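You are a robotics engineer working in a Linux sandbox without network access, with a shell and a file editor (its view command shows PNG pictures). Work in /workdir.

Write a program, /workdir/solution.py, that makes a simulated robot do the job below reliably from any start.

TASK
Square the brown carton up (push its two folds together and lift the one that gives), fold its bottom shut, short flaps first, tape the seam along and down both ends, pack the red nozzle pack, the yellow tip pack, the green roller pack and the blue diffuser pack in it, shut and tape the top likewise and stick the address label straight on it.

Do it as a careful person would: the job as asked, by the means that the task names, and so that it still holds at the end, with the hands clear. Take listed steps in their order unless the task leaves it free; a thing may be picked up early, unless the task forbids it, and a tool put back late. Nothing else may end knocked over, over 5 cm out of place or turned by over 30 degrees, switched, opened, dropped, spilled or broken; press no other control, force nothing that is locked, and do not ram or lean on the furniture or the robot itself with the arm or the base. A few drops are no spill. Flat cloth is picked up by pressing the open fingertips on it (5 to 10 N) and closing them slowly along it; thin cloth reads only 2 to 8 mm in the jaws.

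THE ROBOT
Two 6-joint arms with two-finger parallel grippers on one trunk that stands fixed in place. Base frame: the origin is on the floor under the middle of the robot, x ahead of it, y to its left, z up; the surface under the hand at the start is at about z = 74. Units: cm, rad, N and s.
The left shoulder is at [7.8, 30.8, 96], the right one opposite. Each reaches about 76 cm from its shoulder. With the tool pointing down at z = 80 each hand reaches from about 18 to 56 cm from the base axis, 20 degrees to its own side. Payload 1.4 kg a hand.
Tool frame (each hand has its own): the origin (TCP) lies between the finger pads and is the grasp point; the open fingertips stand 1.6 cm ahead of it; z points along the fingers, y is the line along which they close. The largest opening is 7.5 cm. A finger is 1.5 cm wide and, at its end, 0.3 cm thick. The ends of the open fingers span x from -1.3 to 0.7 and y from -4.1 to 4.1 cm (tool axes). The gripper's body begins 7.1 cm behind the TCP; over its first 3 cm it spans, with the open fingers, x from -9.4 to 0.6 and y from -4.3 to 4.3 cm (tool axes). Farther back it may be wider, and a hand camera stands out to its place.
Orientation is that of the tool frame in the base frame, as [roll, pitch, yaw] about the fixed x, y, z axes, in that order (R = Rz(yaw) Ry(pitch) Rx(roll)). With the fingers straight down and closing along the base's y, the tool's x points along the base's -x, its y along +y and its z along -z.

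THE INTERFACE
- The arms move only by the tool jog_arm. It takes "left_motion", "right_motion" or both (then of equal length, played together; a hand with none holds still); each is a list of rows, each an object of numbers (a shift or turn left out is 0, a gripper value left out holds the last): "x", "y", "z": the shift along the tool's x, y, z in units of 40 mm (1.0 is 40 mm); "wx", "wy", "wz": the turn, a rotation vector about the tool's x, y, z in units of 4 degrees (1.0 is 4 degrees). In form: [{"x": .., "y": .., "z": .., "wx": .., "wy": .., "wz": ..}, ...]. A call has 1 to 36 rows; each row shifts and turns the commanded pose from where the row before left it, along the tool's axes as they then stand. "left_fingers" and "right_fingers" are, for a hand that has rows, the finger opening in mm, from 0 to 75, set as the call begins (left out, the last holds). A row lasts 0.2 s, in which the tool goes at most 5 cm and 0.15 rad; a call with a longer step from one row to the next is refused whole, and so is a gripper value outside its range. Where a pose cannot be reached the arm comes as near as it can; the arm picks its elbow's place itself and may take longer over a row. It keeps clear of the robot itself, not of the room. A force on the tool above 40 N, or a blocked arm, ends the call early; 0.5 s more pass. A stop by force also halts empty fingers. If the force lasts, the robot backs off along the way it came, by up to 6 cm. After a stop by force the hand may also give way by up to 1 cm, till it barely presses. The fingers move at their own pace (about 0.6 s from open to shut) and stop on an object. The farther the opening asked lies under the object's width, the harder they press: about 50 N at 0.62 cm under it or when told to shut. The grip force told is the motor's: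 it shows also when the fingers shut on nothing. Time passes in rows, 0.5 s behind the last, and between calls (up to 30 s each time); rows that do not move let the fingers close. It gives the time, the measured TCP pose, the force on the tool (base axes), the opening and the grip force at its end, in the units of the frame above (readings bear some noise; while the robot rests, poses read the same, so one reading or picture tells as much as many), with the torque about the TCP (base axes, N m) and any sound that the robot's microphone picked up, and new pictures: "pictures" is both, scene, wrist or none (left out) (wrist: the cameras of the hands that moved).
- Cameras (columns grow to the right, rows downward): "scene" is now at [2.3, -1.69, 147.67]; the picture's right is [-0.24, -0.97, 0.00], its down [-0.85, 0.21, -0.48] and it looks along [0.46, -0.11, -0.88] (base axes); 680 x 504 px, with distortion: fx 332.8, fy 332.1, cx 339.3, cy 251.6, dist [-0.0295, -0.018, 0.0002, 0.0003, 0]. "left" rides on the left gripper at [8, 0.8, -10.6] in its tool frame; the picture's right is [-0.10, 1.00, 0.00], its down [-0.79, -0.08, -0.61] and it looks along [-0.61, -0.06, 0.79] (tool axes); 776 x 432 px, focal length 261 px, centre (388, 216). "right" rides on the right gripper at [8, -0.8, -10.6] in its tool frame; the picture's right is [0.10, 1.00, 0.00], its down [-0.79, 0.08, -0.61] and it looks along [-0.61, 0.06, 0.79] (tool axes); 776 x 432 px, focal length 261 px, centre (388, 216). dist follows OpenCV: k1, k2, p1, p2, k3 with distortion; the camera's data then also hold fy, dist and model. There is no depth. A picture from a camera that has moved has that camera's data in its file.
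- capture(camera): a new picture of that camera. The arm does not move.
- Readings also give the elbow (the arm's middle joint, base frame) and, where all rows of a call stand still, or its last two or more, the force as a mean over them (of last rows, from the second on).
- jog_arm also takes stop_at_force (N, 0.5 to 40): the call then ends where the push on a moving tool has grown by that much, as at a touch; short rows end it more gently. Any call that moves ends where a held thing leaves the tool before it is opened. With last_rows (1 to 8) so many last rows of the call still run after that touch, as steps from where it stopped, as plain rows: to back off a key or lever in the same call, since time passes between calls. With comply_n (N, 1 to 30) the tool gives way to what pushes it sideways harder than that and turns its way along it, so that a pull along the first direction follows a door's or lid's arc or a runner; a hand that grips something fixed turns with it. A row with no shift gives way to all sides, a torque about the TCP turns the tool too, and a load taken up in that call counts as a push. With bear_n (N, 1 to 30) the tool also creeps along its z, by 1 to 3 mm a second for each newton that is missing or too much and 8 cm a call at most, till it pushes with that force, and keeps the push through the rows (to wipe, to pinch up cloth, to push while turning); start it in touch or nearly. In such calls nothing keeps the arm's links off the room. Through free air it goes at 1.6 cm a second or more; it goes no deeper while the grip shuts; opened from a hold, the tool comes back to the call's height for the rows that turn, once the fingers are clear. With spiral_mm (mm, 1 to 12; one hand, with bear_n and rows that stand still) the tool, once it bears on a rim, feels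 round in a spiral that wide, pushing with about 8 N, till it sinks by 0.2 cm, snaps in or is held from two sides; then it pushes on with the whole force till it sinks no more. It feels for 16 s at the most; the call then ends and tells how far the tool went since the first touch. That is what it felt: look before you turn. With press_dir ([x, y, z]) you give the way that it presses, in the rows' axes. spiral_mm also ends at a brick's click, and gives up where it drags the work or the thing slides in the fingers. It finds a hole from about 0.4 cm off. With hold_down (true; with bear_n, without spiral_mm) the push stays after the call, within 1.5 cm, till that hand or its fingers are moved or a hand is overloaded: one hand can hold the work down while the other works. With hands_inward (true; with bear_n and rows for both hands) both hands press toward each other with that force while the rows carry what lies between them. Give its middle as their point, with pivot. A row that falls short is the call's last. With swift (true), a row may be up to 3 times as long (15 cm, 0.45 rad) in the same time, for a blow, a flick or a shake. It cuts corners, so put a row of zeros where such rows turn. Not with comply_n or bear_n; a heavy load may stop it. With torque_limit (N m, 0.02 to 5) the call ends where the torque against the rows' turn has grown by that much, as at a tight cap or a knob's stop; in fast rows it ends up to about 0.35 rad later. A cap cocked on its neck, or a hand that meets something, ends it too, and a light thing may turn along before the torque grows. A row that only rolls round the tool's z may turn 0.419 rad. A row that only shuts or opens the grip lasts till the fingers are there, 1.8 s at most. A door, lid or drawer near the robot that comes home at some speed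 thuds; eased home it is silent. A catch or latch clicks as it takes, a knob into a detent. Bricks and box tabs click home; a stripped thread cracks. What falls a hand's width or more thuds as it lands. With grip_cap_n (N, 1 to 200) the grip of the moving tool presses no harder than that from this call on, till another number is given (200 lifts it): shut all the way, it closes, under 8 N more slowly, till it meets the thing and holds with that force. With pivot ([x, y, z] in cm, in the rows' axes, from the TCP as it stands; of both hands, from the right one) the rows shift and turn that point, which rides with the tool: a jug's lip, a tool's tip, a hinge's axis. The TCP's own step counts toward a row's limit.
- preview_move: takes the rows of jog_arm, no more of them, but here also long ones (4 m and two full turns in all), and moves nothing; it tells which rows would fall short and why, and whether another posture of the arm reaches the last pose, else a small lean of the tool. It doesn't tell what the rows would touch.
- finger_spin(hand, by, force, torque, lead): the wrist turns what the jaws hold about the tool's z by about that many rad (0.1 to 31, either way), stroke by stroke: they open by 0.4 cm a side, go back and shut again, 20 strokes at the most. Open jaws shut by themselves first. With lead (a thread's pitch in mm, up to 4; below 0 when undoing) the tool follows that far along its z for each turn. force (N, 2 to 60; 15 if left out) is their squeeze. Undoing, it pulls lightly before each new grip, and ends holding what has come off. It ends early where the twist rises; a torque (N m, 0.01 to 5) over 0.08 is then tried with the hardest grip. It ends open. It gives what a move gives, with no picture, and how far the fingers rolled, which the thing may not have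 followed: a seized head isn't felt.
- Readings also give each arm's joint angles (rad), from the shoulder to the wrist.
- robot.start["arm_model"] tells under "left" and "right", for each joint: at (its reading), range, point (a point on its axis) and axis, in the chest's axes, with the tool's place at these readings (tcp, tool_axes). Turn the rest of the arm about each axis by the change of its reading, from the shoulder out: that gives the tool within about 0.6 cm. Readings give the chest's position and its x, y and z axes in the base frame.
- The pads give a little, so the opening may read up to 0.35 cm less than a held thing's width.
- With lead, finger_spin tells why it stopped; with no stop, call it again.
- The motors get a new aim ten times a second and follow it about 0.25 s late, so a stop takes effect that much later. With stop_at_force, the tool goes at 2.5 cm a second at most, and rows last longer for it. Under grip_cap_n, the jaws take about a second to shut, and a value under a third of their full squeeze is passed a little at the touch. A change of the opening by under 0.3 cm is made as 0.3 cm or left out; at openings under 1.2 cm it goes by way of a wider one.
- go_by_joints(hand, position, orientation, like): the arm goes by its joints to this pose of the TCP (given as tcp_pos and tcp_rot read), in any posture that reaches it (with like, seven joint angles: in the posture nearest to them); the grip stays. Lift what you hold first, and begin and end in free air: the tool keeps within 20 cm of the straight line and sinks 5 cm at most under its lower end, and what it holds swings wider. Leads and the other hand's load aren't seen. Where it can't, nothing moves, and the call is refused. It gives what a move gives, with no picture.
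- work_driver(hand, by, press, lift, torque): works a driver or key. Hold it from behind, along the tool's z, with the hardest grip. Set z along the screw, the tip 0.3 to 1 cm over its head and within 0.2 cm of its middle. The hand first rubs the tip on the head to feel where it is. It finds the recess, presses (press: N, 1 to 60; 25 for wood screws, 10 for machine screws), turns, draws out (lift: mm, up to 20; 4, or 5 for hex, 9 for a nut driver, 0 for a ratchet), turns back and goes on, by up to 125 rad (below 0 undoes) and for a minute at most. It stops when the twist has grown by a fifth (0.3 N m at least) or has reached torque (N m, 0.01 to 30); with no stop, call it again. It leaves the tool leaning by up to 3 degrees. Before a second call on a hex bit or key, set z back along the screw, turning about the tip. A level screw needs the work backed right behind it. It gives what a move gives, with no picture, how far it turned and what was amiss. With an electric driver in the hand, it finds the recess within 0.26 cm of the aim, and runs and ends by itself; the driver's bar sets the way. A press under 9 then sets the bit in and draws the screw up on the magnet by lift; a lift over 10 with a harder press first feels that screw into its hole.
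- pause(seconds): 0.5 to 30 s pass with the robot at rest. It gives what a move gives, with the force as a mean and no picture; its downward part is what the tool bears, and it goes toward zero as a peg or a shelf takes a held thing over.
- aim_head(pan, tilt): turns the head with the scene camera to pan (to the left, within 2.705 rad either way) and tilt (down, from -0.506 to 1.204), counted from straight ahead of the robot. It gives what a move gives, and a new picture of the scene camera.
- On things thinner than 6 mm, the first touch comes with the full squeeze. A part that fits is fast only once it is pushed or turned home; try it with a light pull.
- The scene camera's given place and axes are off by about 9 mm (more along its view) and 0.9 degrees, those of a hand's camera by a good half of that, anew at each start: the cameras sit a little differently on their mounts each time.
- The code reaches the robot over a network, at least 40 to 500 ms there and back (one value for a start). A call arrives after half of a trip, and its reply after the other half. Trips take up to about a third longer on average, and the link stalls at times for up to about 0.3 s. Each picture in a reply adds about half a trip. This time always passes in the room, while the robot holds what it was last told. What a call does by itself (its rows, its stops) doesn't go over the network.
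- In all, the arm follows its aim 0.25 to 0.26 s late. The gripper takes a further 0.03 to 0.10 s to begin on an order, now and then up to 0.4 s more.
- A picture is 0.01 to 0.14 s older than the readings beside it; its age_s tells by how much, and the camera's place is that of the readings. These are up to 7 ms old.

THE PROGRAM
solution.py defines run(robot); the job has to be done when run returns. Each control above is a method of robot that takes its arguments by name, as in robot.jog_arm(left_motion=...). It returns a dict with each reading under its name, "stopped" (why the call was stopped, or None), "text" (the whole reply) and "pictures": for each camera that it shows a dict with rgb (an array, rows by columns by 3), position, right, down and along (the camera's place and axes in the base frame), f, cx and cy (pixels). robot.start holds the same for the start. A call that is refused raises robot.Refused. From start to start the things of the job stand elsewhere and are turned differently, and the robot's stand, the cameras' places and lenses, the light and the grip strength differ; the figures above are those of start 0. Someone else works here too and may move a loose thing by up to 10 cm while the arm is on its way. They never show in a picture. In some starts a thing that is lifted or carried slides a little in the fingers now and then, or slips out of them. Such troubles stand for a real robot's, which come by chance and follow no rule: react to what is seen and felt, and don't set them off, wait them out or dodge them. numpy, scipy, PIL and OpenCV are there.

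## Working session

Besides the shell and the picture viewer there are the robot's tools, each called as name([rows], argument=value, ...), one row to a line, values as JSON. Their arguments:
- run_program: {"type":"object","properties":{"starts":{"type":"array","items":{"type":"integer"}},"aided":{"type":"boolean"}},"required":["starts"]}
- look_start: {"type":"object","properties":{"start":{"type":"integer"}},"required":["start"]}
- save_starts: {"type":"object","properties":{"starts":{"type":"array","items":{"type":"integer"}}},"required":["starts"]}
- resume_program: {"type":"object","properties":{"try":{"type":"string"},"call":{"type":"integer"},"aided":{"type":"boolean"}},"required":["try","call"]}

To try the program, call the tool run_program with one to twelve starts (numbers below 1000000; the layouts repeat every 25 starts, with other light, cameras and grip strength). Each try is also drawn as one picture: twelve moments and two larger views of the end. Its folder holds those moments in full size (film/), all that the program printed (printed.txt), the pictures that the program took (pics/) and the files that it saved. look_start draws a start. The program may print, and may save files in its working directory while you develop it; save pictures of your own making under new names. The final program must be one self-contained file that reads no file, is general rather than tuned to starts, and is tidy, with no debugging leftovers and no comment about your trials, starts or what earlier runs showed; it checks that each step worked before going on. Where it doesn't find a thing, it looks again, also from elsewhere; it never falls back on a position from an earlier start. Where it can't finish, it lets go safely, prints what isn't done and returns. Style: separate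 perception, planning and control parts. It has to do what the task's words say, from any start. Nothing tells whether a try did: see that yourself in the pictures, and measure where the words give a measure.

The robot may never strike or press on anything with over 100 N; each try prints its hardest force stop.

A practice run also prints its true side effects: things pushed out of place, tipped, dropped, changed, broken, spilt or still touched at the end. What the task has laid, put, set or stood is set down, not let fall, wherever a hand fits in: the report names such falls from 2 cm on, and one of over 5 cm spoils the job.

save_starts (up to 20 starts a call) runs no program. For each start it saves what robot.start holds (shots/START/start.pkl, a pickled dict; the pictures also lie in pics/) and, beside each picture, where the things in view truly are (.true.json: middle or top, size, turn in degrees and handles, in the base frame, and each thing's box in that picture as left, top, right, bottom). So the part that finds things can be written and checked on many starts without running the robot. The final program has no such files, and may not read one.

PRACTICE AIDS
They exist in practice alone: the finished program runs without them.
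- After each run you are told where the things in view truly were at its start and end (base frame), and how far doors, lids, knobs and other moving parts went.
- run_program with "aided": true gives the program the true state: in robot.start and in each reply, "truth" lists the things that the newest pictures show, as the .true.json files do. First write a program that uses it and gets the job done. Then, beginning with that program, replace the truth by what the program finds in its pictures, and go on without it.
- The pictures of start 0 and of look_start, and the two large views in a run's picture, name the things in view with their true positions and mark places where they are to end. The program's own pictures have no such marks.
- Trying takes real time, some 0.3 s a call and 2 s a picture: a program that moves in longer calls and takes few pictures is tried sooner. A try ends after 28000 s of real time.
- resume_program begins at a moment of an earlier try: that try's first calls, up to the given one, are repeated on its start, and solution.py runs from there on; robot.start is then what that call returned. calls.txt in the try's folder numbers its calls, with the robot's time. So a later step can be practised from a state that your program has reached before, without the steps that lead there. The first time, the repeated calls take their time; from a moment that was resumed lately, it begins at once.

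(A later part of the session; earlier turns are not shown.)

```bash
cd /workdir; cat src/e_job.py
```

```text
class Roller:
    """Leads the roller of the gun in the right hand round the box; places are in the box's frame."""

    def __init__(self, arms, box):
        self.arms, self.box = arms, box
        self.roller, self.drift = GUN_ROLLER.copy(), np.zeros(3)

    def gun(self):
        p, R = self.arms.pose("right")
        R = R @ GUN_GRASP.R.T
        return Pose(p + R @ (self.roller - GUN_ROLLER - GUN_GRASP.p), R)

    def place(self):
        return self.box.R.T @ (spot(self.gun(), *GUN_ROLLER) - self.box.p)

    def correct(self, offset):
        """Takes note that the roller truly lies that far from where it was thought to be."""
        self.roller = self.roller + self.gun().R.T @ self.box.R @ offset

    def go(self, along, height, lean, force=(0.0, 0.0), learn=(0.6, 0.0, 0.0)):
        goal = vec(0.0, along, height)
        self.arms.move({"right": taping_pose(self.box, goal + self.drift, lean, self.roller, force)}, step=0.7, turn=4.0)
        self.drift = np.clip(self.drift + vec(*learn) * (goal - self.place()), -3.0, 3.0)


class Job:
    """The steps of the job. Each starts from what is seen, checks its outcome and may be tried again."""

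    def __init__(self, robot):
        self.arms = Arms(robot)
        self.eyes = Eyes(robot, self.arms)
        self.bench = Bench()
        self.station = self.gun_home = self.gun_rest = self.held = None
        self.squeeze = LIGHT_SQUEEZE

    # --- Looking, and getting over trouble ---

    def park(self, *sides):
        self.arms.travel({side: PARKED[side] for side in sides or SIDES}, self.bench.blocks())

    def look_round(self):
        self.park()
        self.eyes.calibrate()
        bench, view = self.bench, self.eyes.scene()
        bench.table = find_table(view)
        bench.leaflet = [solid for solid in [find_leaflet(view, bench.table)] if solid]
        self.see_things()
        expect(len(bench.packs) == len(PACKS), "not all packs are found")
        found = self.eyes.find({"carton": lambda view: find_flat_carton(view, bench.table)})
        bench.carton = on_table(*expect(found, "the flat carton is not found")["carton"])
        self.gun_home = bench.gun

    def see_things(self):
        """Finds the gun, the label and the loose packs; what the carton hides keeps its place. The hands are parked."""
        bench = self.bench
        found = self.eyes.find({"gun": lambda view: find_gun(view, bench.table), "label": lambda view: find_label(view, bench.table)})
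        bench.gun = on_table(*found["gun"]) if "gun" in found else expect(bench.gun, "the tape gun is not found")
        bench.label = on_table(*found["label"]) if "label" in found else expect(bench.label, "the label is not found")
        taken = gun_blocks(bench.gun) + ([bench.solid()] if bench.form is not FLAT else [])
        bench.packs.update(self.eyes.find({name: functools.partial(find_pack, name=name, table=bench.table, taken=taken) for name in bench.loose}))

    def see_carton(self, form=None, near=None):
        """Finds the carton in a form. Returns the further values of that form."""
        bench = self.bench
        bench.form, bench.carton = form or bench.form, near or bench.carton
        found = self.eyes.find({"carton": lambda view: find_carton(view, bench.table, bench.form, bench.carton)})
        values = expect(found, "the carton is not seen as it should be")["carton"]
        bench.carton = on_table(*values[:3])
        return values[3:]

    def approach(self, goals, fingers=None):
        """Brings the hands up to the carton, and makes sure that it has stayed where it was."""
        before = self.bench.carton
        self.arms.travel(goals, self.bench.blocks(), keep=2.0)
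        self.arms.settle(goals, fingers)
        self.see_carton()
        expect(alike(before, self.bench.carton, 1.5, 6.0), "the carton has moved")
        self.bench.carton = before

    def free_hands(self, tries=3):
        """Takes the pressure off, sets down what is held and parks the hands."""
        arms = self.arms
        try:
            if self.gun_rest and arms.opening("right") < 1.5 or self.held and arms.opening(self.held[0]) < 2.0:
                self.gun_rest = self.held = None
                arms.load = {side: np.zeros((0, 4)) for side in SIDES}
            arms.move({"left": arms.pose("left"), "right": carrying(arms.pose("right")) if self.gun_rest else arms.pose("right")})
            for side in SIDES:
                if not len(arms.load[side]) and 0.6 < arms.opening(side) < 6.5:
                    arms.grip(side, arms.opening(side) + 1.0)
            if self.gun_rest:
                self.park("left")
                self.put_gun()
            if self.held:
                self.put_pack(self.held[-1])
            self.park()
        except Trouble:
            if tries == 1:
                raise
            self.free_hands(tries - 1)

    def attempt(self, step, *arguments, tries=4):
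        """Runs a step; after trouble the hands come away and everything is looked at afresh for another try."""
        for left in range(tries, 0, -1):
            try:
                return step(*arguments)
            except Trouble:
                if left == 1:
                    raise
            self.free_hands()
            self.see_things()
            self.see_carton()

    # --- Loose things on the table ---

    def drag(self, frames, presses, force):
        """Drags a flat thing along its frames and a little beyond, for what the fingertips lag; they are over it."""
        arms = self.arms
        frames = frames + [between(frames[0], frames[-1], 1 + 1.0 / max(norm(frames[-1].p - frames[0].p), 4.0))]

        def hands(frame, before, offsets):
            poses = {}
            for side, press in presses.items():
                way = spot(frame, *press.point) - spot(before, *press.point)
                poses[side] = press_pose(side, shifted(frame, offsets[side]), press, 0.0, force * (0.35 * way / (norm(way) + 0.1) - UP))
            return poses

        arms.move(hands(frames[0], frames[0], dict.fromkeys(presses, np.zeros(3))))
        felt = {side: arms.point(side, finger_edge(-press.camera)) - spot(frames[0], *press.point) for side, press in presses.items()}
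        arms.move(together([hands(frame, before, felt) for before, frame in zip(frames, frames[1:])]), step=1.3)
        arms.move({side: [arms.pose(side), shifted(arms.pose(side), UP * 4.0)] for side in presses}, step=1.5)

    def see_pack_below(self, side, name):
        pack = self.bench.packs[name]
        fit = find_pack_below(self.eyes.hand(side), name, pack)
        seen = on_table(*fit.values)
        expect(fit.misfit < 0.3 and alike(seen, pack, 2.5, 20.0), f"the {name} pack has moved")
        return seen

    def take_pack(self, side, name, pick):
        arms, bench = self.arms, self.bench
        pack = bench.packs[name]
        over = pick_pose(pack, pick, HOVER)
        arms.travel({other(side): PARKED[other(side)], side: over}, bench.blocks())
        arms.settle({side: over}, {side: FULL_OPENING})
        seen = self.see_pack_below(side, name)
        arms.move({side: [arms.lagging(side, pick_pose(seen, pick, height)) for height in (HOVER - 0.5, 0.0)]}, step=1.2)
        if arms.pose(side).p[2] > TABLE + GRIP_HEIGHT + 0.5:
            arms.move({side: shifted(arms.aim[side], UP * (TABLE + GRIP_HEIGHT - arms.pose(side).p[2]))})
        if arms.pose(side).p[2] < TABLE + GRIP_HEIGHT + 1.0:
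            arms.grip(side, 0.0, 20.0)
        if not 2.2 < arms.opening(side) < 6.6:
            arms.let_go(side, FULL_OPENING)
            arms.move({side: shifted(arms.aim[side], UP * (HOVER + 1.0))}, step=1.5)
            raise Trouble(f"the {name} pack is not in the jaws")
        pick, (length, width, _) = pick._replace(skew=0), pack.size
        hand, body = pick_pose(pack, pick), [spot(pack, end * (length - width) / 2, 0, width / 2) for end in (-1, 1)]
        arms.load[side] = np.array([np.r_[hand.R.T @ (point - hand.p), width / 2] for point in body])
        self.held = side, name, pick, bench.packs.pop(name)
        arms.move({side: shifted(arms.aim[side], UP * HOVER)}, step=1.5)

    def put_pack(self, place):
        arms, bench = self.arms, self.bench
        side, name, pick, _ = self.held
        arms.travel({side: pick_pose(place, pick, HOVER)}, bench.blocks(), keep=1.5)
        arms.move({side: [arms.lagging(side, pick_pose(place, pick, height)) for height in (1.0, -0.5)]})
        bench.packs[name], self.held = place, None
        arms.let_go(side, min(arms.opening(side) + 2.2, FULL_OPENING))
        arms.move({side: shifted(arms.aim[side], UP * (HOVER + 0.5))}, step=1.8)

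    def clear_away(self, needed):
        """Moves the packs out of the room that is needed, to where the left hand can take them later."""
        bench = self.bench
        standing = [box_block(self.station, BOTTOM_UP)]

        def in_the_way(name):
            pack, earlier = bench.packs[name], list(PACKS)[:list(PACKS).index(name)]
            return (gap_between(pack_block(pack), needed) < -2.0
                    or not plan_pick(name, pack, bench.blocks(name, "carton", *earlier) + standing))

        def moves(names):
            """Ways to set one of them or a neighbour aside, the roomiest first; last, the right hand brings one nearer to the left."""
            beside = [near for near in bench.packs for name in names if 0.0 < norm(bench.packs[near].p - bench.packs[name].p) < 9.5]
            for (side, margin), name in [*itertools.product((("left", 2.8), ("right", 2.8), ("left", 1.3)), names), *itertools.product([("left", 2.8)], beside)]:
                yield side, name, plan_set_aside(side, name, bench.packs[name], bench.blocks(name, "carton"), needed, bench.table, standing, margin)
            for name in names:
                if not plan_pick(name, bench.packs[name], bench.blocks(name, "carton")):
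                    yield "right", name, plan_set_aside("right", name, bench.packs[name], bench.blocks(name, "carton"), [bench.solid()], bench.table, [], 2.8)

        for _ in range(14):
            names = sorted(filter(in_the_way, bench.packs), key=lambda name: norm(bench.packs[name].p - SHOULDER["left"]))
            if not names:
                return
            move = next((move for move in moves(names) if move[2]), None)
            if move:
                side, name, (pick, place) = move
                self.take_pack(side, name, pick)
                self.put_pack(place)
                continue
            pulls = ((name, plan_pull(bench.packs[name], bench.blocks(name, *nudged), bench.table))
                     for nudged in ((), ("carton",)) for name in names[::-1])
            name, (frames, presses) = expect(next((pull for pull in pulls if pull[1]), None), "a pack can be neither taken nor pulled")
            self.pull_pack(name, frames, presses)
        raise Trouble("the packs do not get out of the way")

    def pull_pack(self, name, frames, presses):
        (side, press), = presses.items()
        over = press_pose(side, frames[0], press, 3.0)
        self.arms.travel({other(side): PARKED[other(side)], side: over}, self.bench.blocks(), keep=2.0)
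        self.arms.settle({side: over})
        with contextlib.suppress(Trouble):
            offset = self.see_pack_below(side, name).p - frames[0].p
            frames = [shifted(frame, offset) for frame in frames]
        self.drag(frames, presses, 4.0)
        self.bench.packs[name] = Pack(*frames[-1], self.bench.packs[name].size)
        self.park()
        self.see_things()
        self.see_carton()

    # --- Squaring the carton up ---

    def square_up(self):
        bench = self.bench
        self.station = self.station or expect(plan_station(bench.fixtures(), bench.table), "there is no room to work in")
        for turn in range(8):
            if bench.form is not FLAT and self.see_tube() > 81.0 - turn:
                return
            if bench.form is not FLAT:
                self.bend_again()
            elif self.make_room(0.06 * 1.45 ** turn):
                self.open_out()
        raise Trouble("the carton does not become square")

    def make_room(self, bother):
        """Clears the packs away; then drags the flat carton towards a better place, or tells that it lies well enough."""
        bench = self.bench
        place = plan_squaring_place(bench.carton, self.station, bench.blocks("carton", *PACKS), bench.table, bother)
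        stays = expect(place, "there is no room to square the carton") is bench.carton
        self.clear_away(room_needed(self.station) + [flat_block(frame) for frame in sweep(bench.carton, place)]
                        + [block_on(place, (14.0, 21.0, 10.0), x=-2.0, y=FOLD_BRACED + 9.5)])
        if not stays:
            frames, presses = expect(plan_drag(bench.carton, place, bench.blocks("carton"), bench.table), "the carton cannot be dragged")
            self.approach({side: press_pose(side, frames[0], press, 3.5) for side, press in presses.items()})
            self.drag(frames, presses, 7.0)
            self.see_carton(near=frames[-1])
        return stays

    def see_tube(self):
        """Finds the carton anywhere between flat and square. Returns the angle of its short walls."""
        lean, = self.see_carton()
        self.bench.form = tube_form(lean) if lean > 15.0 else FLAT
        return lean

    def open_out(self):
        """Pushes the two folds of the flat carton together and lifts the one that gives."""
        arms, carton = self.arms, self.bench.carton
        along = carton.R @ LEFT

        def hands(gap, left_height, right_height):
            return {"left": bracing_pose(carton, spot(carton, -0.5, FOLD_BRACED + gap[0], left_height)),
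                    "right": fork_pose(carton, spot(carton, -0.5, FOLD_GIVING - gap[1], right_height))}

        def tips():
            return arms.point("left", BRACING_TIP), arms.point("right", FORK_TIP)

        self.approach(hands((2.3, 3.0), 2.5, 2.5), {"right": FORK_OPENING})
        arms.move(hands((2.3, 3.0), -1.3, -1.3), step=0.5)
        left_floor, right_floor = (tip[2] - TABLE for tip in tips())
        arms.move(together([hands((2.3, 3.0), left_floor + 0.4, right_floor + 0.3), hands((-0.2, -0.7), left_floor + 0.2, right_floor + 0.1)]), step=0.7)
        braced, giving = (vec(*tip[:2], TABLE + floor) for tip, floor in zip(tips(), (left_floor, right_floor)))
        for steps in (((4, 0.0), (7, 1.5), (10, 3.0)), ((13, 4.0), (15, 5.5), (15, 7.0)), ((19, 7.0),)):
            arms.move(together([{"left": bracing_pose(carton, braced, 0, -along * 0.7 * force - UP * 7.0),
                                 "right": fork_pose(carton, giving + UP * lift, along * force - UP * (force * lift / 37 if lift else 2.0))}
                                for force, lift in steps]), step=0.6, turn=2.0)
            closer = (braced - giving - tips()[0] + tips()[1]) @ along
            if closer > 1.6:
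                break
        self.bench.form = tube_form(40.0)
        expect(closer > 1.6 and tips()[1][2] > giving[2] + 2.5, "the fold does not give")
< truncated lines 282-448 >
...else None)
        expect(folded, f"the {flap.name} flap is not folded")

    def fold(self, top):
        self.attempt(self.fold_short_flaps, top)
        for flap in LONG_FLAPS:
            self.attempt(self.fold_braced, flap, top)

    # --- The tape ---

    def see_gun(self):
        found = self.eyes.find({"gun": lambda view: find_gun(view, self.bench.table)})
        self.bench.gun = on_table(*expect(found, "the tape gun is not found")["gun"])

    def reach_for_gun(self, over, opening):
        """Brings the open right hand over the gun, and makes sure that the gun has stayed where it was."""
        bench = self.bench
        self.arms.travel({"left": PARKED["left"], "right": over}, bench.blocks())
        self.arms.settle({"right": over}, {"right": opening})
        view = self.eyes.scene()
        fit = fit_outline(view, view.evidence("gun"), gun_shape, [(*bench.gun.p[:2], yaw_of(bench.gun.R))], (0.5, 0.5, 3.0))
        expect(fit.misfit < 0.25 and alike(on_table(*fit.values), bench.gun, 2.0, 15.0), "the tape gun has moved")

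    def tow_gun(self, frames, tow):
        arms = self.arms
        self.reach_for_gun(towing_pose(frames[0], tow, HOVER), 6.0)
        arms.move({"right": arms.lagging("right", towing_pose(frames[0], tow))}, step=1.2)
        arms.grip("right", 0.0)
        held = abs(arms.opening("right") - 2.6) < 0.8
        if held:
            arms.move({"right": [towing_pose(frame, tow) for frame in frames]}, step=1.0)
            arms.settle({"right": towing_pose(frames[-1], tow)}, tolerance=0.5)
            self.bench.gun = frames[-1]
        arms.move({"right": arms.pose("right")})
        arms.grip("right", 5.0)
        arms.move({"right": shifted(arms.aim["right"], UP * HOVER)}, step=1.6)
        expect(held, "the gun's handle is not in the jaws")
        self.park()
        self.see_gun()

    def take_gun(self):
        arms, bench = self.arms, self.bench
        for _ in range(3):
            if gun_fitness(bench.gun, bench.blocks("gun")) < 0.02:
                self.tow_gun(*expect(plan_tow_ready(bench.gun, bench.blocks("gun"), bench.table), "the tape gun is out of reach"))
        self.reach_for_gun(gun_grasp_pose(bench.gun, 7.0), 6.0)
        arms.move({"right": arms.lagging("right", gun_grasp_pose(bench.gun))}, step=1.4)
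        arms.grip("right", 0.0)
        if abs(arms.opening("right") - 2.6) > 0.6:
            arms.grip("right", 6.0)
            arms.move({"right": gun_grasp_pose(bench.gun, 7.0)}, step=1.5)
            raise Trouble("the gun's handle is not in the jaws")
        self.gun_rest, bench.gun, arms.load["right"] = bench.gun, None, GUN_IN_HAND
        arms.move({"right": carrying(gun_grasp_pose(self.gun_rest, 8.0))}, step=1.3)

    def put_gun(self):
        arms = self.arms
        high, low, down = (carrying(gun_grasp_pose(self.gun_rest, height)) for height in (8.0, 2.5, 0.0))
        arms.travel({"right": high}, self.bench.blocks())
        arms.move({"right": low}, step=1.5)
        arms.move({"right": [down, gun_grasp_pose(self.gun_rest, -0.3)]}, step=0.5)
        self.bench.gun, self.gun_rest = self.gun_rest, None
        arms.let_go("right", 6.0)
        arms.move({"right": shifted(arms.aim["right"], UP * 7.0)}, step=2.0)

    def lift_left_hand(self):
        self.arms.move({"left": [self.arms.pose("left"), shifted(self.arms.pose("left"), vec(0, 2.0, 4.5))]}, step=1.3)

    def see_shut_box(self, top):
        """The box with its flaps down, as a view and a frame; the frame stays as it was if the box is not clearly seen."""
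        view, bench = self.eyes.scene(), self.bench
        fit = find_carton(view, bench.table, shut_form(top), bench.carton)
        if trusted(fit) and alike(on_table(*fit.values), bench.carton, 5.0, 15.0):
            bench.carton = on_table(*fit.values)
        return view, bench.carton

    def tape(self, top):
        arms, bench = self.arms, self.bench
        self.shift_box(expect(plan_taping_place(self.station, top, bench.fixtures(), bench.table), "there is no room to tape in"))
        self.take_gun()
        self.see_carton()
        roller = Roller(arms, bench.carton)
        along, height, lean = LINING_UP
        arms.travel({"right": taping_pose(roller.box, (0, along, top + height), lean, force=(0, 0))}, bench.blocks())
        roller.go(along, top + height, lean, learn=(0.7, 0.7, 0.7))
        fit = find_roller(self.eyes.scene(), roller.gun())
        expect(fit.seen > 0.5 and norm(fit.values[:2]) < 4.0, "the gun does not sit right in the hand")
        roller.correct(roller.box.R.T @ vec(*fit.values[:2], 0))
        self.hold_flaps(top)
        roller.box = self.see_shut_box(top)[1]
        self.tape_first_end(roller, top)
        self.tape_seam(roller, top)
        unbroken = self.tape_second_end(roller, top)
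        self.lift_left_hand()
        self.park("left")
        self.put_gun()
        self.park()
        seam, end = taped_share(*self.see_shut_box(top), top)
        expect(unbroken and seam > 0.8 and end >= 2.0, "the tape does not cover the seam and the ends")
        bench.form = shut_form(top)

    def hold_flaps(self, top):
        """Presses both long flaps down with the open left hand."""
        arms, box, hinge = self.arms, self.bench.carton, top + FLAPS[-1].rise
        self.approach({"left": straddle_pose(box, hinge + 9.0)}, {"left": FULL_OPENING})
        arms.move({"left": arms.lagging("left", straddle_pose(box, hinge + 4.5))})
        for height, force in ((3.0, 6.0), (1.5, 14.0), (0.3, 20.0)):
            arms.move({"left": straddle_pose(box, hinge + height, force)}, step=0.8)
        expect(arms.point("left")[2] < TABLE + hinge + 1.8, "the long flaps do not go down")
        arms.grip("left", 4.0)

    def tape_first_end(self, roller, top):
        """Sets the tape on the far end and rolls it up over the edge; where it is not heard to unwind, the roller is set anew."""
        low = top - 5.5
        for aside in (0.0, 1.2, -2.4):
            roller.correct(AHEAD * aside)
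            for _ in range(2):
                roller.go(-WALL - 2.0, low, -10, learn=(0.7, 0.6, 0.6))
            self.arms.heard = ""
            for _ in range(2):
                roller.go(-WALL, low, -10, (5.0, 0.0))
                roller.correct(LEFT * (-WALL - roller.place()[1]))
            for height in (top - 3.0, top - 0.7):
                roller.go(-WALL, height, -10, (4.0, 0.0))
            if "rip" in self.arms.heard:
                break
            roller.go(-WALL - 2.0, height, -10)
        expect("rip" in self.arms.heard, "the tape does not stick to the far end")
        self.arms.heard = ""
        for height in np.arange(top, top + 3.0, 0.4):
            roller.go(-WALL, height, -10, (3.5, 0.0))
            if roller.place()[1] > -WALL + 0.9:
                break
        roller.drift[1:] = 0.0

    def tape_seam(self, roller, top):
        arms, bench = self.arms, self.bench
        blocks = bench.blocks("carton") + [box_block(roller.box, top)]

        def roll(*steps):
            """Rolls on, and then looks how far the roller is off the seam."""
            for along, lean in steps:
                roller.go(along, top + ROLLER_RADIUS, lean, (0.0, -6.0))
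                roller.correct(UP * 0.7 * (top + ROLLER_RADIUS - roller.place()[2]))
            fit = find_roller_end(self.eyes.scene(), roller.box, roller.place())
            if fit.seen > 0.3 and fit.misfit < 0.12:
                roller.correct(AHEAD * 0.8 * fit.values[0])

        roll((-10.0, -10), (-8.0, -7))
        roll((-6.0, -4), (-4.0, 0))
        self.lift_left_hand()
        arms.travel({"left": Pose(vec(42.0, 38.0, 98.0), pointing(55, -70))}, bench.blocks())
        roll((-2.0, 7))
        roll((0.0, 15), (1.8, 24))
        roll((4.0, 35), (6.0, 44), (7.5, 52))
        pose = expect(plan_hold_down(roller.box, top, bench.fixtures()), "the box cannot be held down")
        arms.travel({"left": shifted(pose, UP * 3.0)}, blocks, keep=2.0)
        for force in (7.5, 15.0):
            arms.move({"left": bearing("left", pose, (spot(pose, *TIP), -UP * force))})
        roll((9.3, 52), (10.7, 52))

    def tape_second_end(self, roller, top):
        """Rolls the tape down the near end and tips the gun till its blade cuts. Returns whether the strip was whole till then."""
        for along in np.arange(11.8, 16.0, 0.5):
            roller.go(along, top + ROLLER_RADIUS, 52, (0.0, -5.0))
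            if roller.place()[2] < top + 0.3:
                break
        roller.go(max(roller.place()[1], WALL), top - 2.6, 52, (-1.0, 0.0), learn=(0.6, 0.0, 0.6))
        roller.go(WALL, top - 3.0, 52, (-5.0, 0.0))
        roller.correct(LEFT * (WALL - roller.place()[1]))
        for height in (top - 4.8, top - 6.5):
            roller.go(WALL, height, 52, (-5.0, 0.0))
        unbroken, self.arms.heard = "snap" not in self.arms.heard, ""
        for lean in (42, 34, 27, 20, 14):
            roller.go(WALL, top - 6.5, lean, (-4.0, 0.0))
            if "snap" in self.arms.heard:
                break
        roller.go(WALL + 3.5, top - 5.5, lean)
        return unbroken

    def return_gun(self):
        bench = self.bench
        for _ in range(3):
            if alike(bench.gun, self.gun_home, 2.0, 12.0):
                return
            frames, tow = expect(plan_tow_home(bench.gun, self.gun_home, bench.blocks("gun"), bench.table), "the gun cannot be put back")
            if alike(bench.gun, frames[-1], 1.2, 5.0):
                break
            self.tow_gun(frames, tow)
        expect(alike(bench.gun, self.gun_home, 4.5, 27.0), "the gun is not back in its place")

    # --- Packing and labelling ---

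    def pack(self, name):
        """Puts a pack in its slot and looks into the box for it; there it also looks for one that has slipped and is not on the table."""
        arms, bench = self.arms, self.bench
        self.shift_box(self.station, 2.5, 8.0)
        if name in bench.packs:
            self.take_pack("left", name, expect(plan_pick(name, bench.packs[name], bench.blocks(name)), f"the {name} pack cannot be taken"))
        way = packing_way(bench.carton, SLOTS[name])
        arms.travel({"left": way[0]}, bench.blocks(), keep=1.5)
        if self.held:
            arms.settle({"left": way[0]})
            self.lower_pack(way)
        expect(shows_inside(self.eyes.hand("left"), name, bench.carton), f"the {name} pack is not seen in the box")
        bench.loose.remove(name)

    def lower_pack(self, way):
        arms = self.arms
        try:
            arms.move({"left": way[1:-1]}, step=1.3, turn=4.0)
            arms.move({"left": arms.lagging("left", shifted(way[-1], -UP * 0.4))}, step=0.8)
            expect(arms.pose("left").p[2] < way[-1].p[2] + 4.0, "the pack does not go down into the box")
            self.held = None
            arms.let_go("left", arms.opening("left") + 0.9)
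        finally:
            arms.move({"left": [pose for pose in way[-2:0:-1] if pose.p[2] > arms.pose("left").p[2]] + way[:1]}, step=1.7, turn=5.0)

    def stick_label(self):
        arms, bench = self.arms, self.bench
        for _ in range(3):
            place, pinch = expect(plan_label(bench.label, bench.carton, bench.fixtures(), bench.table), "the label cannot be reached")
            if place is bench.carton:
                break
            self.shift_box(place)
        label, box = bench.label, bench.carton
        arms.travel({"right": PARKED["right"], "left": label_pose(label, pinch, -2.5)}, bench.blocks(), keep=2.0)
        arms.settle({"left": label_pose(label, pinch, -2.5)}, {"left": 3.0})
        fit = find_label(self.eyes.scene(), bench.table)
        expect(not trusted(fit) or alike(on_table(*fit.values), label, 1.5, 10.0), "the label has moved")
        arms.move({"left": arms.lagging("left", label_pose(label, pinch, LABEL_OVERLAP))}, step=0.8)
        arms.settle({"left": label_pose(label, pinch, LABEL_OVERLAP)})
        arms.grip("left", 0.0)
        arms.move({"left": [label_pose(label, pinch, LABEL_OVERLAP - back, up) for back, up in ((1.6, 1.0), (4.6, 2.5), (7.0, 4.0), (7.8, 7.0))]}, step=0.8)
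        arms.travel({"left": laying_pose(box, pinch, 0.0, 7.0)}, bench.blocks("carton") + [box_block(box, UPRIGHT + 4.0)], keep=2.0, shut=False)
        for back, height in ((-0.6, 5.0), (-0.3, 3.0), (0.0, 1.2)):
            arms.move({"left": arms.lagging("left", laying_pose(box, pinch, back, height))}, step=0.8)
        dab = plan_dab(box, bench.fixtures())
        arms.travel({"right": dab(0, -3.0, 3.0)}, bench.blocks(), keep=2.0)
        arms.move({"right": dab(0, -3.0, 0.0, 6.0)}, step=0.8)
        arms.move({"left": laying_pose(box, pinch, 0.0, 1.4)}, fingers={"left": 1.5}, wait=3)
        arms.move({"left": [laying_pose(box, pinch, 2.4, 1.6), laying_pose(box, pinch, 7.0, 3.0)]}, step=0.8)
        self.park("left")
        for across, along in ((0, 0.5), (-2.2, 4.0), (2.2, 4.0), (2.2, -4.0), (-2.2, -4.0)):
            arms.move({"right": [shifted(arms.pose("right"), UP * 1.5), dab(across, along, 1.5), dab(across, along, 0.0, 5.0)]}, step=1.0)
        arms.move({"right": shifted(arms.pose("right"), UP * 4.0)}, step=1.5)
        self.park()
        self.see_carton()
        fit = find_stuck_label(self.eyes.scene(), bench.carton)
        expect(trusted(fit) and abs(wrap(fit.values[2] - yaw_of(bench.carton.R), 90)) < 8.0, "the label is not seen straight on the box")

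    def steps(self):
        """The job's steps in their order: what each is called, and what it does."""
        attempt = self.attempt
        return [("finding the things", self.look_round),
                ("squaring the carton up", lambda: attempt(self.square_up, tries=6)),
                ("standing it bottom up", lambda: attempt(self.stand_bottom_up)),
                ("folding its bottom shut", lambda: self.fold(BOTTOM_UP)),
                ("taping its bottom", lambda: attempt(self.tape, BOTTOM_UP)),
                ("laying it over", lambda: attempt(self.lay_over)),
                ("standing it upright", lambda: attempt(self.stand_upright)),
                *[(f"packing the {name} pack", functools.partial(attempt, self.pack, name)) for name in PACKS],
                ("folding its top shut", lambda: self.fold(UPRIGHT)),
                ("taping its top", lambda: attempt(self.tape, UPRIGHT)),
                ("putting the tape gun back", lambda: attempt(self.return_gun)),
                ("sticking the label on", lambda: attempt(self.stick_label, tries=2))]


def run(robot):
    job = Job(robot)
    steps = job.steps()
    for number, (_, step) in enumerate(steps):
        try:
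            step()
        except Exception as trouble:
            print(f"Stopped because {trouble}. Not done: {', '.join(name for name, _ in steps[number:])}.")
                job.free_hands()
            return
    print("The carton is packed, taped and labelled.")
```

```bash
cd /workdir; sed -n 280,452p src/e_job.py
```

```text
        self.bench.form = tube_form(40.0)
        expect(closer > 1.6 and tips()[1][2] > giving[2] + 2.5, "the fold does not give")
        self.bend_over(carton, braced, giving, 40)

    def bend_again(self):
        arms, carton, (lean,) = self.arms, self.bench.carton, self.bench.form.more
        braced, giving = spot(carton, -0.5, FOLD_BRACED + 0.3, 0.3), spot(carton, -0.5, FOLD_GIVING - 0.3, 0.0)
        self.approach({"left": bracing_pose(carton, braced + carton.R @ vec(0, 2.5, 1.5), lean),
                       "right": fork_pose(carton, giving + carton.R @ (fold_arc(lean) - LEFT * 3.5))}, {"right": FORK_OPENING})
        arms.move({"left": bracing_pose(carton, braced, lean), "right": fork_pose(carton, giving + carton.R @ fold_arc(lean))})
        self.bend_over(carton, braced, giving, int(lean))

    def bend_over(self, carton, braced, giving, start):
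        """Leads the fold that gives well past square and holds it there, so that the card springs back to square."""
        def hands(angle, radius=SHORT_WALL, effort=1.0):
            point = giving + carton.R @ fold_arc(angle, radius)
            push = unit(braced - point) * np.interp(angle, (40, 60, 100, 120), (7, 3.5, 2, 0.5)) - UP * np.interp(angle, (100, 120), (0, 2))
            brace = (carton.R @ -LEFT * np.interp(angle, (40, 60), (5, 2)) - UP * 6.0) * (angle < 118)
            return {"left": bracing_pose(carton, braced + UP * 0.4 * (angle >= 118), angle, brace), "right": fork_pose(carton, point, push * effort)}

        self.arms.move(together([hands(angle) for angle in [*range(start, 114, 10), 117, 122, 128, OVERBEND]]), step=1.2, turn=3.0)
        self.bench.form = tube_form(88.0)
        self.arms.pause(20.0)
        back = [hands(angle, radius, 0.0)["right"] for angle, radius in ((120, 15), (105, 15), (95, 15.3), (85, 15.5), (75, 16), (65, 18.5))]
        self.arms.move({"right": back}, step=1.4)

    # --- Moving the box ---

    def carry_tube(self, way):
        arms = self.arms
        self.approach({"right": PARKED["right"], "left": way[0]}, {"left": FULL_OPENING})
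        entered, lifted, nipped = (arms.lagging("left", pose) for pose in way[1:4])
        arms.move({"left": entered}, step=1.2)
        arms.move({"left": lifted}, fingers={"left": 2.5})
        try:
            arms.move({"left": nipped}, fingers={"left": 0.0}, wait=3, grip_cap_n=200.0)
            arms.move({"left": way[4:-1]}, step=1.2)
        finally:
            arms.grip("left", FULL_OPENING)
        arms.move({"left": way[-1]}, step=1.6)

    def squeeze_along(self, frames, holds, easing=()):
        """Leads the box through frames between two fingertips; through the last frames the squeeze eases by factors."""
        arms = self.arms

        def hands(frame, gap, effort=0.0):
            return {side: squeeze_pose(side, frame, holds[side], gap, self.squeeze * effort) for side in SIDES}

        self.approach(hands(frames[0], STAND_OFF))
        arms.move(together([hands(frames[0], 0.0), hands(frames[0], 0.0, 1.0)]), step=1.1)
        left, right = (arms.point(side, finger_edge(INWARD[side])) for side in SIDES)
        gap = float(np.clip((left - right) @ frames[0].R @ LEFT / 2 - HALF_LENGTH, -1.0, 1.0))
        efforts = [1.0] * (len(frames) - len(easing)) + list(easing)
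        arms.move(together([hands(frame, gap, effort) for frame, effort in zip(frames, efforts)]), step=1.1, turn=3.3)
        arms.move(together([hands(frames[-1], gap), hands(frames[-1], STAND_OFF)]), step=1.2)

    def shift_box(self, goal, distance=2.0, angle=6.0):
        bench = self.bench
        for _ in range(4):
            if alike(bench.carton, goal, distance, angle):
                return
            if not bench.form.floppy:
                beyond = Pose(goal.p, between(bench.carton, goal, 1.06).R)
                place, *way = expect(plan_shift(bench.carton, beyond, bench.form, bench.blocks("carton")), "the box cannot be shifted")
                self.squeeze_along(*way)
            else:
                place = goal
                self.carry_tube(expect(plan_carrying(bench.carton, goal, False, bench.blocks("carton")), "the tube cannot be shifted"))
            self.see_carton(near=place)
        expect(alike(bench.carton, goal, 2 * distance, 2 * angle), "the box does not come to its place")

    def roll_box(self, plan, roll, form, face, behind=0.0):
        """Rolls the box forward by a plan into a form that shows a face on top; its middle ends that far behind the station."""
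        bench = self.bench
        way = plan() if alike(bench.carton, self.station, 16.0, 25.0) else None
        if not way:
            self.shift_box(self.station)
            way = expect(plan(), "the box cannot be rolled")
        before = bench.form, bench.carton
        try:
            roll(way)
        except Trouble:
            self.free_hands()
        try:
            angles = self.see_carton(form, shifted(self.station, -AHEAD * behind))
            expect(top_face(self.eyes.scene(), bench.solid()) == face and min(angles, default=0) > -22.0, "the box has not rolled")
        except Trouble:
            bench.form, bench.carton = before
            raise

    def roll_squeezed(self, grip, ahead, *outcome):
        """Rolls the box between two fingertips that hold it at grip (x, z), onto the face that lies that far ahead of them."""
        bench = self.bench

        def plan():
            start = Pose(spot(bench.carton, grip[0], 0, grip[1]), bench.carton.R)
            return plan_roll(start, self.station, ahead, bench.solid(), bench.blocks("carton"))

        self.squeeze = FIRM_SQUEEZE
        self.roll_box(plan, lambda way: self.squeeze_along(*way, easing=(0.7, 0.45, 0.2)), *outcome)

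    def stand_bottom_up(self):
        bench = self.bench
        self.square_up()
        self.roll_box(lambda: plan_carrying(bench.carton, self.station, True, bench.blocks("carton")), self.carry_tube, standing_form(BOTTOM_UP), "open")

    def lay_over(self):
        self.roll_squeezed((0.0, 11.5), HALF_WIDTH, LYING, "plain", 11.5 - BOTTOM_UP / 2)

    def stand_upright(self):
        self.roll_squeezed((11.5 - BOTTOM_UP / 2, HALF_WIDTH), BOTTOM_UP - 11.5, standing_form(UPRIGHT), "open")

    # --- The flaps ---

    def pinch_short_flaps(self, top):
        """Folds both short flaps at once, far past level so that they stay down. Returns those that do not give."""
        self.shift_box(self.station, 3.0, 10.0)
        arms, box = self.arms, self.bench.carton
        self.approach(pincer_poses(box, top, -30))
        for angles in ((0, 20, 40, 60, 80, 100), (120,), (OVERFOLD,)):
            arms.move(together([pincer_poses(box, top, angle, 3.5 * min(angle / 50, 1)) for angle in angles]), step=1.2)
            goals = pincer_poses(box, top, angles[-1])
            stuck = [flap for flap in SHORT_FLAPS if arms.point(flap.side)[2] > spot(goals[flap.side], *TIP)[2] + 1.2]
            if stuck:
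                arms.move({flap.side: [arms.pose(flap.side), shifted(arms.pose(flap.side), box.R @ flap.out * 3.0 + UP * 7.0)] for flap in SHORT_FLAPS}, step=1.3)
                self.see_carton()
                return stuck
        arms.settle(goals)
        arms.pause(15.0)
        arms.move(together([pincer_poses(box, top, angle) for angle in (120, 100, 80, 60, 30, -10)]), step=1.6, turn=5.0)
        self.see_carton(standing_form(top, len(SHORT_FLAPS)))
        return []

    def fold_short_flaps(self, top):
        for _ in range(3):
            stuck = self.pinch_short_flaps(top)
            if not stuck:
                return
            self.fold_braced(stuck[0], top)
        raise Trouble("the short flaps do not stay down")

    def fold_braced(self, flap, top):
        """Leads a fingertip along a flap's arc, a little ahead of the angle that it feels, while the other hand braces the box."""
        self.shift_box(self.station, 3.0, 10.0)
        arms, box, side = self.arms, self.bench.carton, flap.side

        def beyond(hand):
            """How far a fingertip lies outside its wall, as the box was seen."""
            return (arms.point(hand) - box.p) @ box.R @ flap.out * (1 if hand == side else -1) - flap.half - 0.8

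        self.approach(braced_poses(box, flap, top, 0, back=(2.5, 2.5)))
        arms.move(braced_poses(box, flap, top, 0, 1.0), step=0.8)
        touched, braced = np.clip([beyond(side), beyond(other(side))], -1.5, 1.5)
        angle, effort, given = 0.0, 1.0, 0.0
        for _ in range(10):
            goal = min(angle + 20.0, 90.0)
            arms.move(braced_poses(box, flap, top, goal, effort, (touched - given, braced)), step=0.8)
            given = beyond(other(side)) - braced if goal < 75.0 else given
            felt = 6.0 + math.degrees(math.atan2(touched - given - beyond(side), arms.point(side)[2] - TABLE - top - flap.rise))
            effort = min(effort + 0.2 * (felt < goal - 10.0), 1.8)
            angle = max(felt, angle + 4.0)
            if goal == 90.0:
                break
        arms.move(braced_poses(box, flap, top, goal, 1.5, (touched - given, braced)), step=0.8)
        folded = arms.point(side)[2] < TABLE + top + 2.0 and touched - given - beyond(side) > 3.5
        arms.pause(6.0 if folded else 0.5)
        away = [braced_poses(box, flap, top, angle, 0.0, (touched - given + back, 2.5 + given)) for angle, back in ((72, 0), (52, 0), (32, 0), (20, 2.5))]
        arms.move(together(away), step=1.6, turn=5.0)
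        self.see_carton(standing_form(top, FLAPS.index(flap) + folded) if flap in LONG_FLAPS else None)
        expect(folded, f"the {flap.name} flap is not folded")

    def fold(self, top):
        self.attempt(self.fold_short_flaps, top)
```

```bash
cd /workdir; cat src/d_control.py; sed -n 1,132p src/c_planning.py
```

```text
# =====================================================================================================================
# Control: moving the soft arms and the head, and the steps of the job.
# =====================================================================================================================

class Trouble(Exception):
    """A step did not work."""


def expect(condition, trouble):
    """Passes on what holds, and raises Trouble for what does not."""
    if not condition:
        raise Trouble(trouble)
    return condition


class Arms:
    """Keeps the commanded pose of both hands and turns tool poses into the robot's rows."""

    def __init__(self, robot):
        self.robot = robot
        self.reply = robot.start
        self.aim = {side: self.pose(side) for side in SIDES}
        self.load = {side: np.zeros((0, 4)) for side in SIDES}
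        self.heard = ""

    def pose(self, side):
        turn = Rotation.from_euler("xyz", self.reply[side + "_tcp_rot"]).as_matrix()
        return Pose(np.array(self.reply[side + "_tcp_pos"], float), turn)

    def point(self, side, offset=TIP):
        return spot(self.pose(side), *offset)

    def opening(self, side):
        return float(self.reply[side + "_finger_gap"])

    def hand(self, side):
        return np.vstack([hand_balls(side, round(self.opening(side), 1)), self.load[side]])

    def lagging(self, side, goal):
        """The command for a goal close by, given how far the hand lags behind its command here."""
        now, aim = self.pose(side), self.aim[side]
        return Pose(goal.p + aim.p - now.p, aim.R @ now.R.T @ goal.R)

    def send(self, paths, fingers, options):
        """One call of the robot. Returns whether the hands were sent all the way."""
        call = dict(options)
        ways = {side: [self.aim[side]] + path for side, path in paths.items()}
        for side, way in ways.items():
            steps = [np.r_[a.R.T @ (b.p - a.p), np.degrees(turn_of(a.R.T @ b.R))] / 4.0 for a, b in zip(way, way[1:])]
            call[side + "_motion"] = [dict(zip(("x", "y", "z", "wx", "wy", "wz"), map(float, step))) for step in steps]
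        call.update({side + "_fingers": float(np.clip(10 * value, 0, 75)) for side, value in fingers.items()})
        try:
            self.reply = self.robot.jog_arm(**call)
        except self.robot.Refused as refusal:
            raise Trouble(f"a move was refused: {refusal}") from refusal
        self.heard += str(self.reply.get("heard") or "")
        short = re.search(r"out of reach.*?row (\d+).*?short by ([\d.]+) cm and ([\d.]+) rad", self.reply["text"])
        for side, way in ways.items():
            if self.reply["stopped"]:
                self.aim[side] = self.pose(side)
            elif short:
                a, b = way[int(short[1]) - 1], way[int(short[1])]
                missing = (float(short[2]) + 20 * float(short[3])) / (norm(b.p - a.p) + 20 * norm(turn_of(a.R.T @ b.R)) + 1e-6)
                self.aim[side] = between(b, a, min(missing, 1.0))
            else:
                self.aim[side] = way[-1]
        expect(not self.reply["stopped"], f"a move was stopped: {self.reply['stopped']}")
        return not short

    def move(self, goals, step=1.0, turn=3.5, fingers=None, wait=0, **options):
        """Moves hands in step along straight lines through their goals, at most step cm and turn degrees a row."""
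        goals = {side: goal if isinstance(goal, list) else [goal] for side, goal in goals.items()}
        at = {side: self.aim[side] for side in goals}
        paths = {side: [] for side in goals}
        for k in range(max(map(len, goals.values()))):
            to = {side: within_reach(side, goal[min(k, len(goal) - 1)]) for side, goal in goals.items()}
            count = 1 + int(max(max(norm(to[s].p - at[s].p) / step, angle_between(at[s].R, to[s].R) / turn) for s in to))
            for side in to:
                paths[side] += [between(at[side], to[side], (i + 1) / count) for i in range(count)]
            at = to
        paths = {side: path + path[-1:] * wait for side, path in paths.items()}
        return all(self.send({side: path[first:first + 36] for side, path in paths.items()}, fingers or {}, options)
                   for first in range(0, max(map(len, paths.values())), 36))

    def grip(self, side, opening, force=200.0):
        self.move({side: self.aim[side]}, fingers={side: opening}, wait=3, grip_cap_n=force)

    def let_go(self, side, opening):
        self.load[side] = np.zeros((0, 4))
        self.grip(side, opening)

    def settle(self, goals, fingers=None, tolerance=0.3):
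        """Takes out what the hands lag behind their goals, and sets the fingers meanwhile."""
        for _ in range(3):
            again = {}
            for side, goal in goals.items():
                now, aim = self.pose(side), self.aim[side]
                if norm(goal.p - now.p) > tolerance or side in (fingers or {}):
                    again[side] = Pose(aim.p + np.clip(goal.p - now.p, -1.5, 1.5), between(now, goal, 0.7).R @ now.R.T @ aim.R)
            if again:
                self.move(again, fingers=fingers, wait=1 if fingers else 0)
            fingers = None

    def travel(self, goals, blocks, keep=2.5, shut=True):
        """Brings hands to their goals by ways that keep clear of the blocks and of each other; empty hands shut."""
        goals = {side: goal for side, goal in goals.items() if not alike(goal, self.aim[side], 0.05, 0.2)}
        hands = {side: self.hand(side) for side in SIDES}
        ways = {}
        for order in itertools.permutations(goals):
            at, ways = dict(self.aim), {}
            for side in order:
                beside = arm_balls(other(side), at[other(side)], hands[other(side)])
                ways[side], at[side] = plan_travel(side, at[side], goals[side], hands[side], blocks, beside, keep), goals[side]
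            if all(ways.values()):
                break
        expect(all(ways.values()), "there is no free way for a hand")
        both = len(ways) == 2 and in_step(ways, hands)
        for part in [both] if both else [{side: way} for side, way in ways.items()]:
            fingers = {side: 0.0 for side in part if shut and not len(self.load[side]) and self.opening(side) > 0.2
                       and clearance(arm_balls(side, self.pose(side), hands[side]), blocks) > 0.5}
            expect(self.move(part, step=4.8, turn=8.2, fingers=fingers), "a hand fell short on its way")

    def pause(self, seconds):
        self.reply = self.robot.pause(seconds=seconds)


class Eyes:
    """Takes pictures and finds the things in them."""

    HEAD_POSES = ((0.0, 1.0), (-0.45, 0.95), (0.35, 1.0))

    def __init__(self, robot, arms):
        self.robot, self.arms = robot, arms
        self.mount, self.head = np.zeros(6), None

    def picture(self, head):
        if head == self.head:
            return self.robot.capture(camera="scene")["pictures"]["scene"]
        self.head = head
        return self.robot.aim_head(pan=head[0], tilt=head[1])["pictures"]["scene"]

    def calibrate(self):
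        heads = ((-0.75, 1.1), (0.0, 1.2), (0.75, 1.1), (0.0, 0.65), self.HEAD_POSES[0])
        self.mount = calibrate_head([self.picture(head) for head in heads][::-1])

    def scene(self, head=HEAD_POSES[0]):
        hiding = [arm_balls(side, self.arms.pose(side), hand_balls(side, round(self.arms.opening(side), 1))) for side in SIDES]
        return View(self.picture(head), self.mount, np.vstack(hiding))

    def hand(self, side):
        return View(self.robot.capture(camera=side)["pictures"][side])

    def find(self, finders):
        """The fits of those things that are found, each by its finder; for what is missed the head looks again, turned."""
        found = {}
        for head in self.HEAD_POSES:
            if len(found) < len(finders):
                view = self.scene(head)
                fits = {name: finder(view) for name, finder in finders.items() if name not in found}
                found.update({name: fit.values for name, fit in fits.items() if trusted(fit)})
        return found


# =====================================================================================================================
# Planning: what the hands would hit, ways that keep clear of it, and the hands' poses for each step of the job.
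# =====================================================================================================================

TABLE_BLOCK = block((70.0, 0.0, TABLE - 10.0), 0.0, (110.0, 200.0, 20.0))
ROBOT_BLOCKS = [block((0.0, 0.0, STAND_TOP - 20.0), 0.0, (2 * STAND_FRONT + 1.0, 95.0, 41.0)),
                block((-2.5, 0.0, 120.0), 0.0, (12.0, 12.0, 70.0))]
PARKED = {side: Pose(vec(20.0, -50.0 * INWARD[side], 98.0), pointing(10, -55 * INWARD[side])) for side in SIDES}


def other(side):
    return SIDES[side == "left"]


@functools.lru_cache(maxsize=64)
def together(steps):
    """A list of goals for some hands, as a list for each hand."""
    return {side: [step[side] for step in steps] for side in steps[0]}


@@def hand_balls(side, opening):
    """Balls (x, y, z, radius in tool axes) that cover the fingers, the gripper's body and the hand camera."""
    balls = []
    for back in np.linspace(0.0, 8.7, 7):
        for x in np.linspace(0.6, -0.7 - back, 2 + int(back / 2)):
            for y in (opening / 2, opening / 2 + min(FINGER_THICKNESS + 0.25 * back, 2.2)):
                balls += [(x, y, 1.6 - back, 0.0), (x, -y, 1.6 - back, 0.0)]
    balls += [(x, y, -8.6, 1.5) for x in (-8.0, -5.6, -3.2, -0.8) for y in (-3.0, 0.0, 3.0)]
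    balls += [(-HAND_CRANK, 0.0, z, 3.3) for z in (-11.5, -14.0, -16.6)]
    y = -0.8 * INWARD[side]
    return np.array(balls + [(2.0, y, -11.5, 1.0), (4.5, y, -11.5, 1.0), (8.3, y, -11.2, 2.0)])


def arm_balls(side, pose, hand):
    """Balls (x, y, z, radius in the room) that cover a hand at a pose and its arm."""
    places, axes, _ = arm_chain(side, solve_joints(side, pose)[0])
    shoulder, elbow, wrist, bend = places[1:5]
    links = [np.r_[end + (elbow - end) * t, 4.0] for end in (wrist, shoulder) for t in (0.0, 0.25, 0.5, 0.75)]
    links += [np.r_[point - 5.5 * INWARD[side] * axes[4], 3.5] for point in (bend, (bend + wrist) / 2)]
    return np.vstack([np.column_stack([pose.p + hand[:, :3] @ pose.R.T, hand[:, 3]]), links, np.r_[elbow, 4.0]])


def ball_clearance(a, b):
    a, b = a[a[:, 3] > 0], np.vstack([b[b[:, 3] > 0], b[b[:, 3] == 0][::3]])
    return (np.linalg.norm(a[:, None, :3] - b[None, :, :3], axis=2) - a[:, None, 3] - b[None, :, 3]).min()


def fitness(side, poses, hand, blocks, touched=()):
    """Above zero where an arm reaches the poses and keeps clear of the blocks; only the fingers may meet what is touched."""
    margin = min(reach_margin(side, *poses), 0.15)
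    for pose in poses:
        if margin > 0:
            balls = arm_balls(side, pose, hand)
            margin = min(margin, (clearance(balls, blocks) - 0.6) / 10, clearance(balls[balls[:, 3] > 0], [TABLE_BLOCK, *touched]) / 10)
    return margin


def best_of(options, rate, cost=lambda option: 0.0):
    """Of the options that rate above zero, the best once its cost is taken off; None if there is none."""
    best, highest = None, -np.inf
    for price, option in sorted(((cost(option), option) for option in options), key=lambda pair: pair[0]):
        if 0.15 - price <= highest:
            break
        rating = min(rate(option), 0.15)
        if rating > 0 and rating - price > highest:
            best, highest = option, rating - price
    return best


def joint_line(a, b):
    count = int(np.abs((b - a) * (12, 12, 8, 8, 8, 8)).max()) + 1
    return [a + (b - a) * (k + 1) / count for k in range(count)]


def plan_travel(side, start, goal, hand, blocks, other_arm, keep):
    """Tool poses from start to goal that keep clear of the blocks and the other arm, or None."""
    blocks = [*blocks, TABLE_BLOCK, *ROBOT_BLOCKS]

    def room(pose):
        balls = arm_balls(side, pose, hand)
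        return min(clearance(balls, blocks), ball_clearance(balls, other_arm) - 1.0)

    ends = [(pose, room(pose)) for pose in (start, goal)]
    if ball_clearance(arm_balls(side, goal, hand), other_arm) < 0:
        return None

    def free(a, b):
        for q in joint_line(a, b):
            pose = arm_chain(side, q)[2]
            need = min([keep] + [at - 0.2 + 0.2 * norm(pose.p - end.p) for end, at in ends])
            if room(pose) < need:
                return False
        return True

    random = np.random.default_rng(0)
    first, last = (np.clip(solve_joints(side, pose)[0], JOINT_LOW, JOINT_HIGH) for pose in (start, goal))
    trees = [[first]], [[last]]
    way = [first, last] if free(first, last) else None
    for attempt in range(900):
        if way:
            break
        grown, facing = trees[attempt % 2], trees[1 - attempt % 2]
        branch = grown[random.integers(len(grown))]
        pose = arm_chain(side, branch[-1])[2]
        step = (5 * UP - 4 * pose.R[:, 2]) * random.uniform(0, 2) + random.normal(0, 4, 3)
        q, margin = solve_joints(side, Pose(pose.p + step, turned_by(random.normal(0, 0.2, 3)) @ pose.R))
        if margin < 0.05 or not free(branch[-1], q):
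            continue
        grown.append(branch + [q])
        nearest = min(facing, key=lambda b: norm(b[-1] - q))
        if free(q, nearest[-1]):
            way = (grown[-1] + nearest[::-1])[::1 - 2 * (attempt % 2)]
    if not way:
        return None
    joints, at = [], 0
    while at < len(way) - 1:
        far = next(k for k in range(len(way) - 1, at, -1) if k == at + 1 or free(way[at], way[k]))
        joints += joint_line(way[at], way[far])
        at = far
    return [arm_chain(side, q)[2] for q in joints[:-1]] + [goal]


def in_step(ways, hands):
    """Both arms' ways stretched to one length, or None if the arms would then meet."""
    count = max(map(len, ways.values()))
    stretched = {side: [way[math.ceil((k + 1) * len(way) / count) - 1] for k in range(count)] for side, way in ways.items()}
    for left, right in zip(stretched["left"][:-1], stretched["right"]):
        if ball_clearance(arm_balls("left", left, hands["left"]), arm_balls("right", right, hands["right"])) < 4.0:
            return None
    return stretched
```

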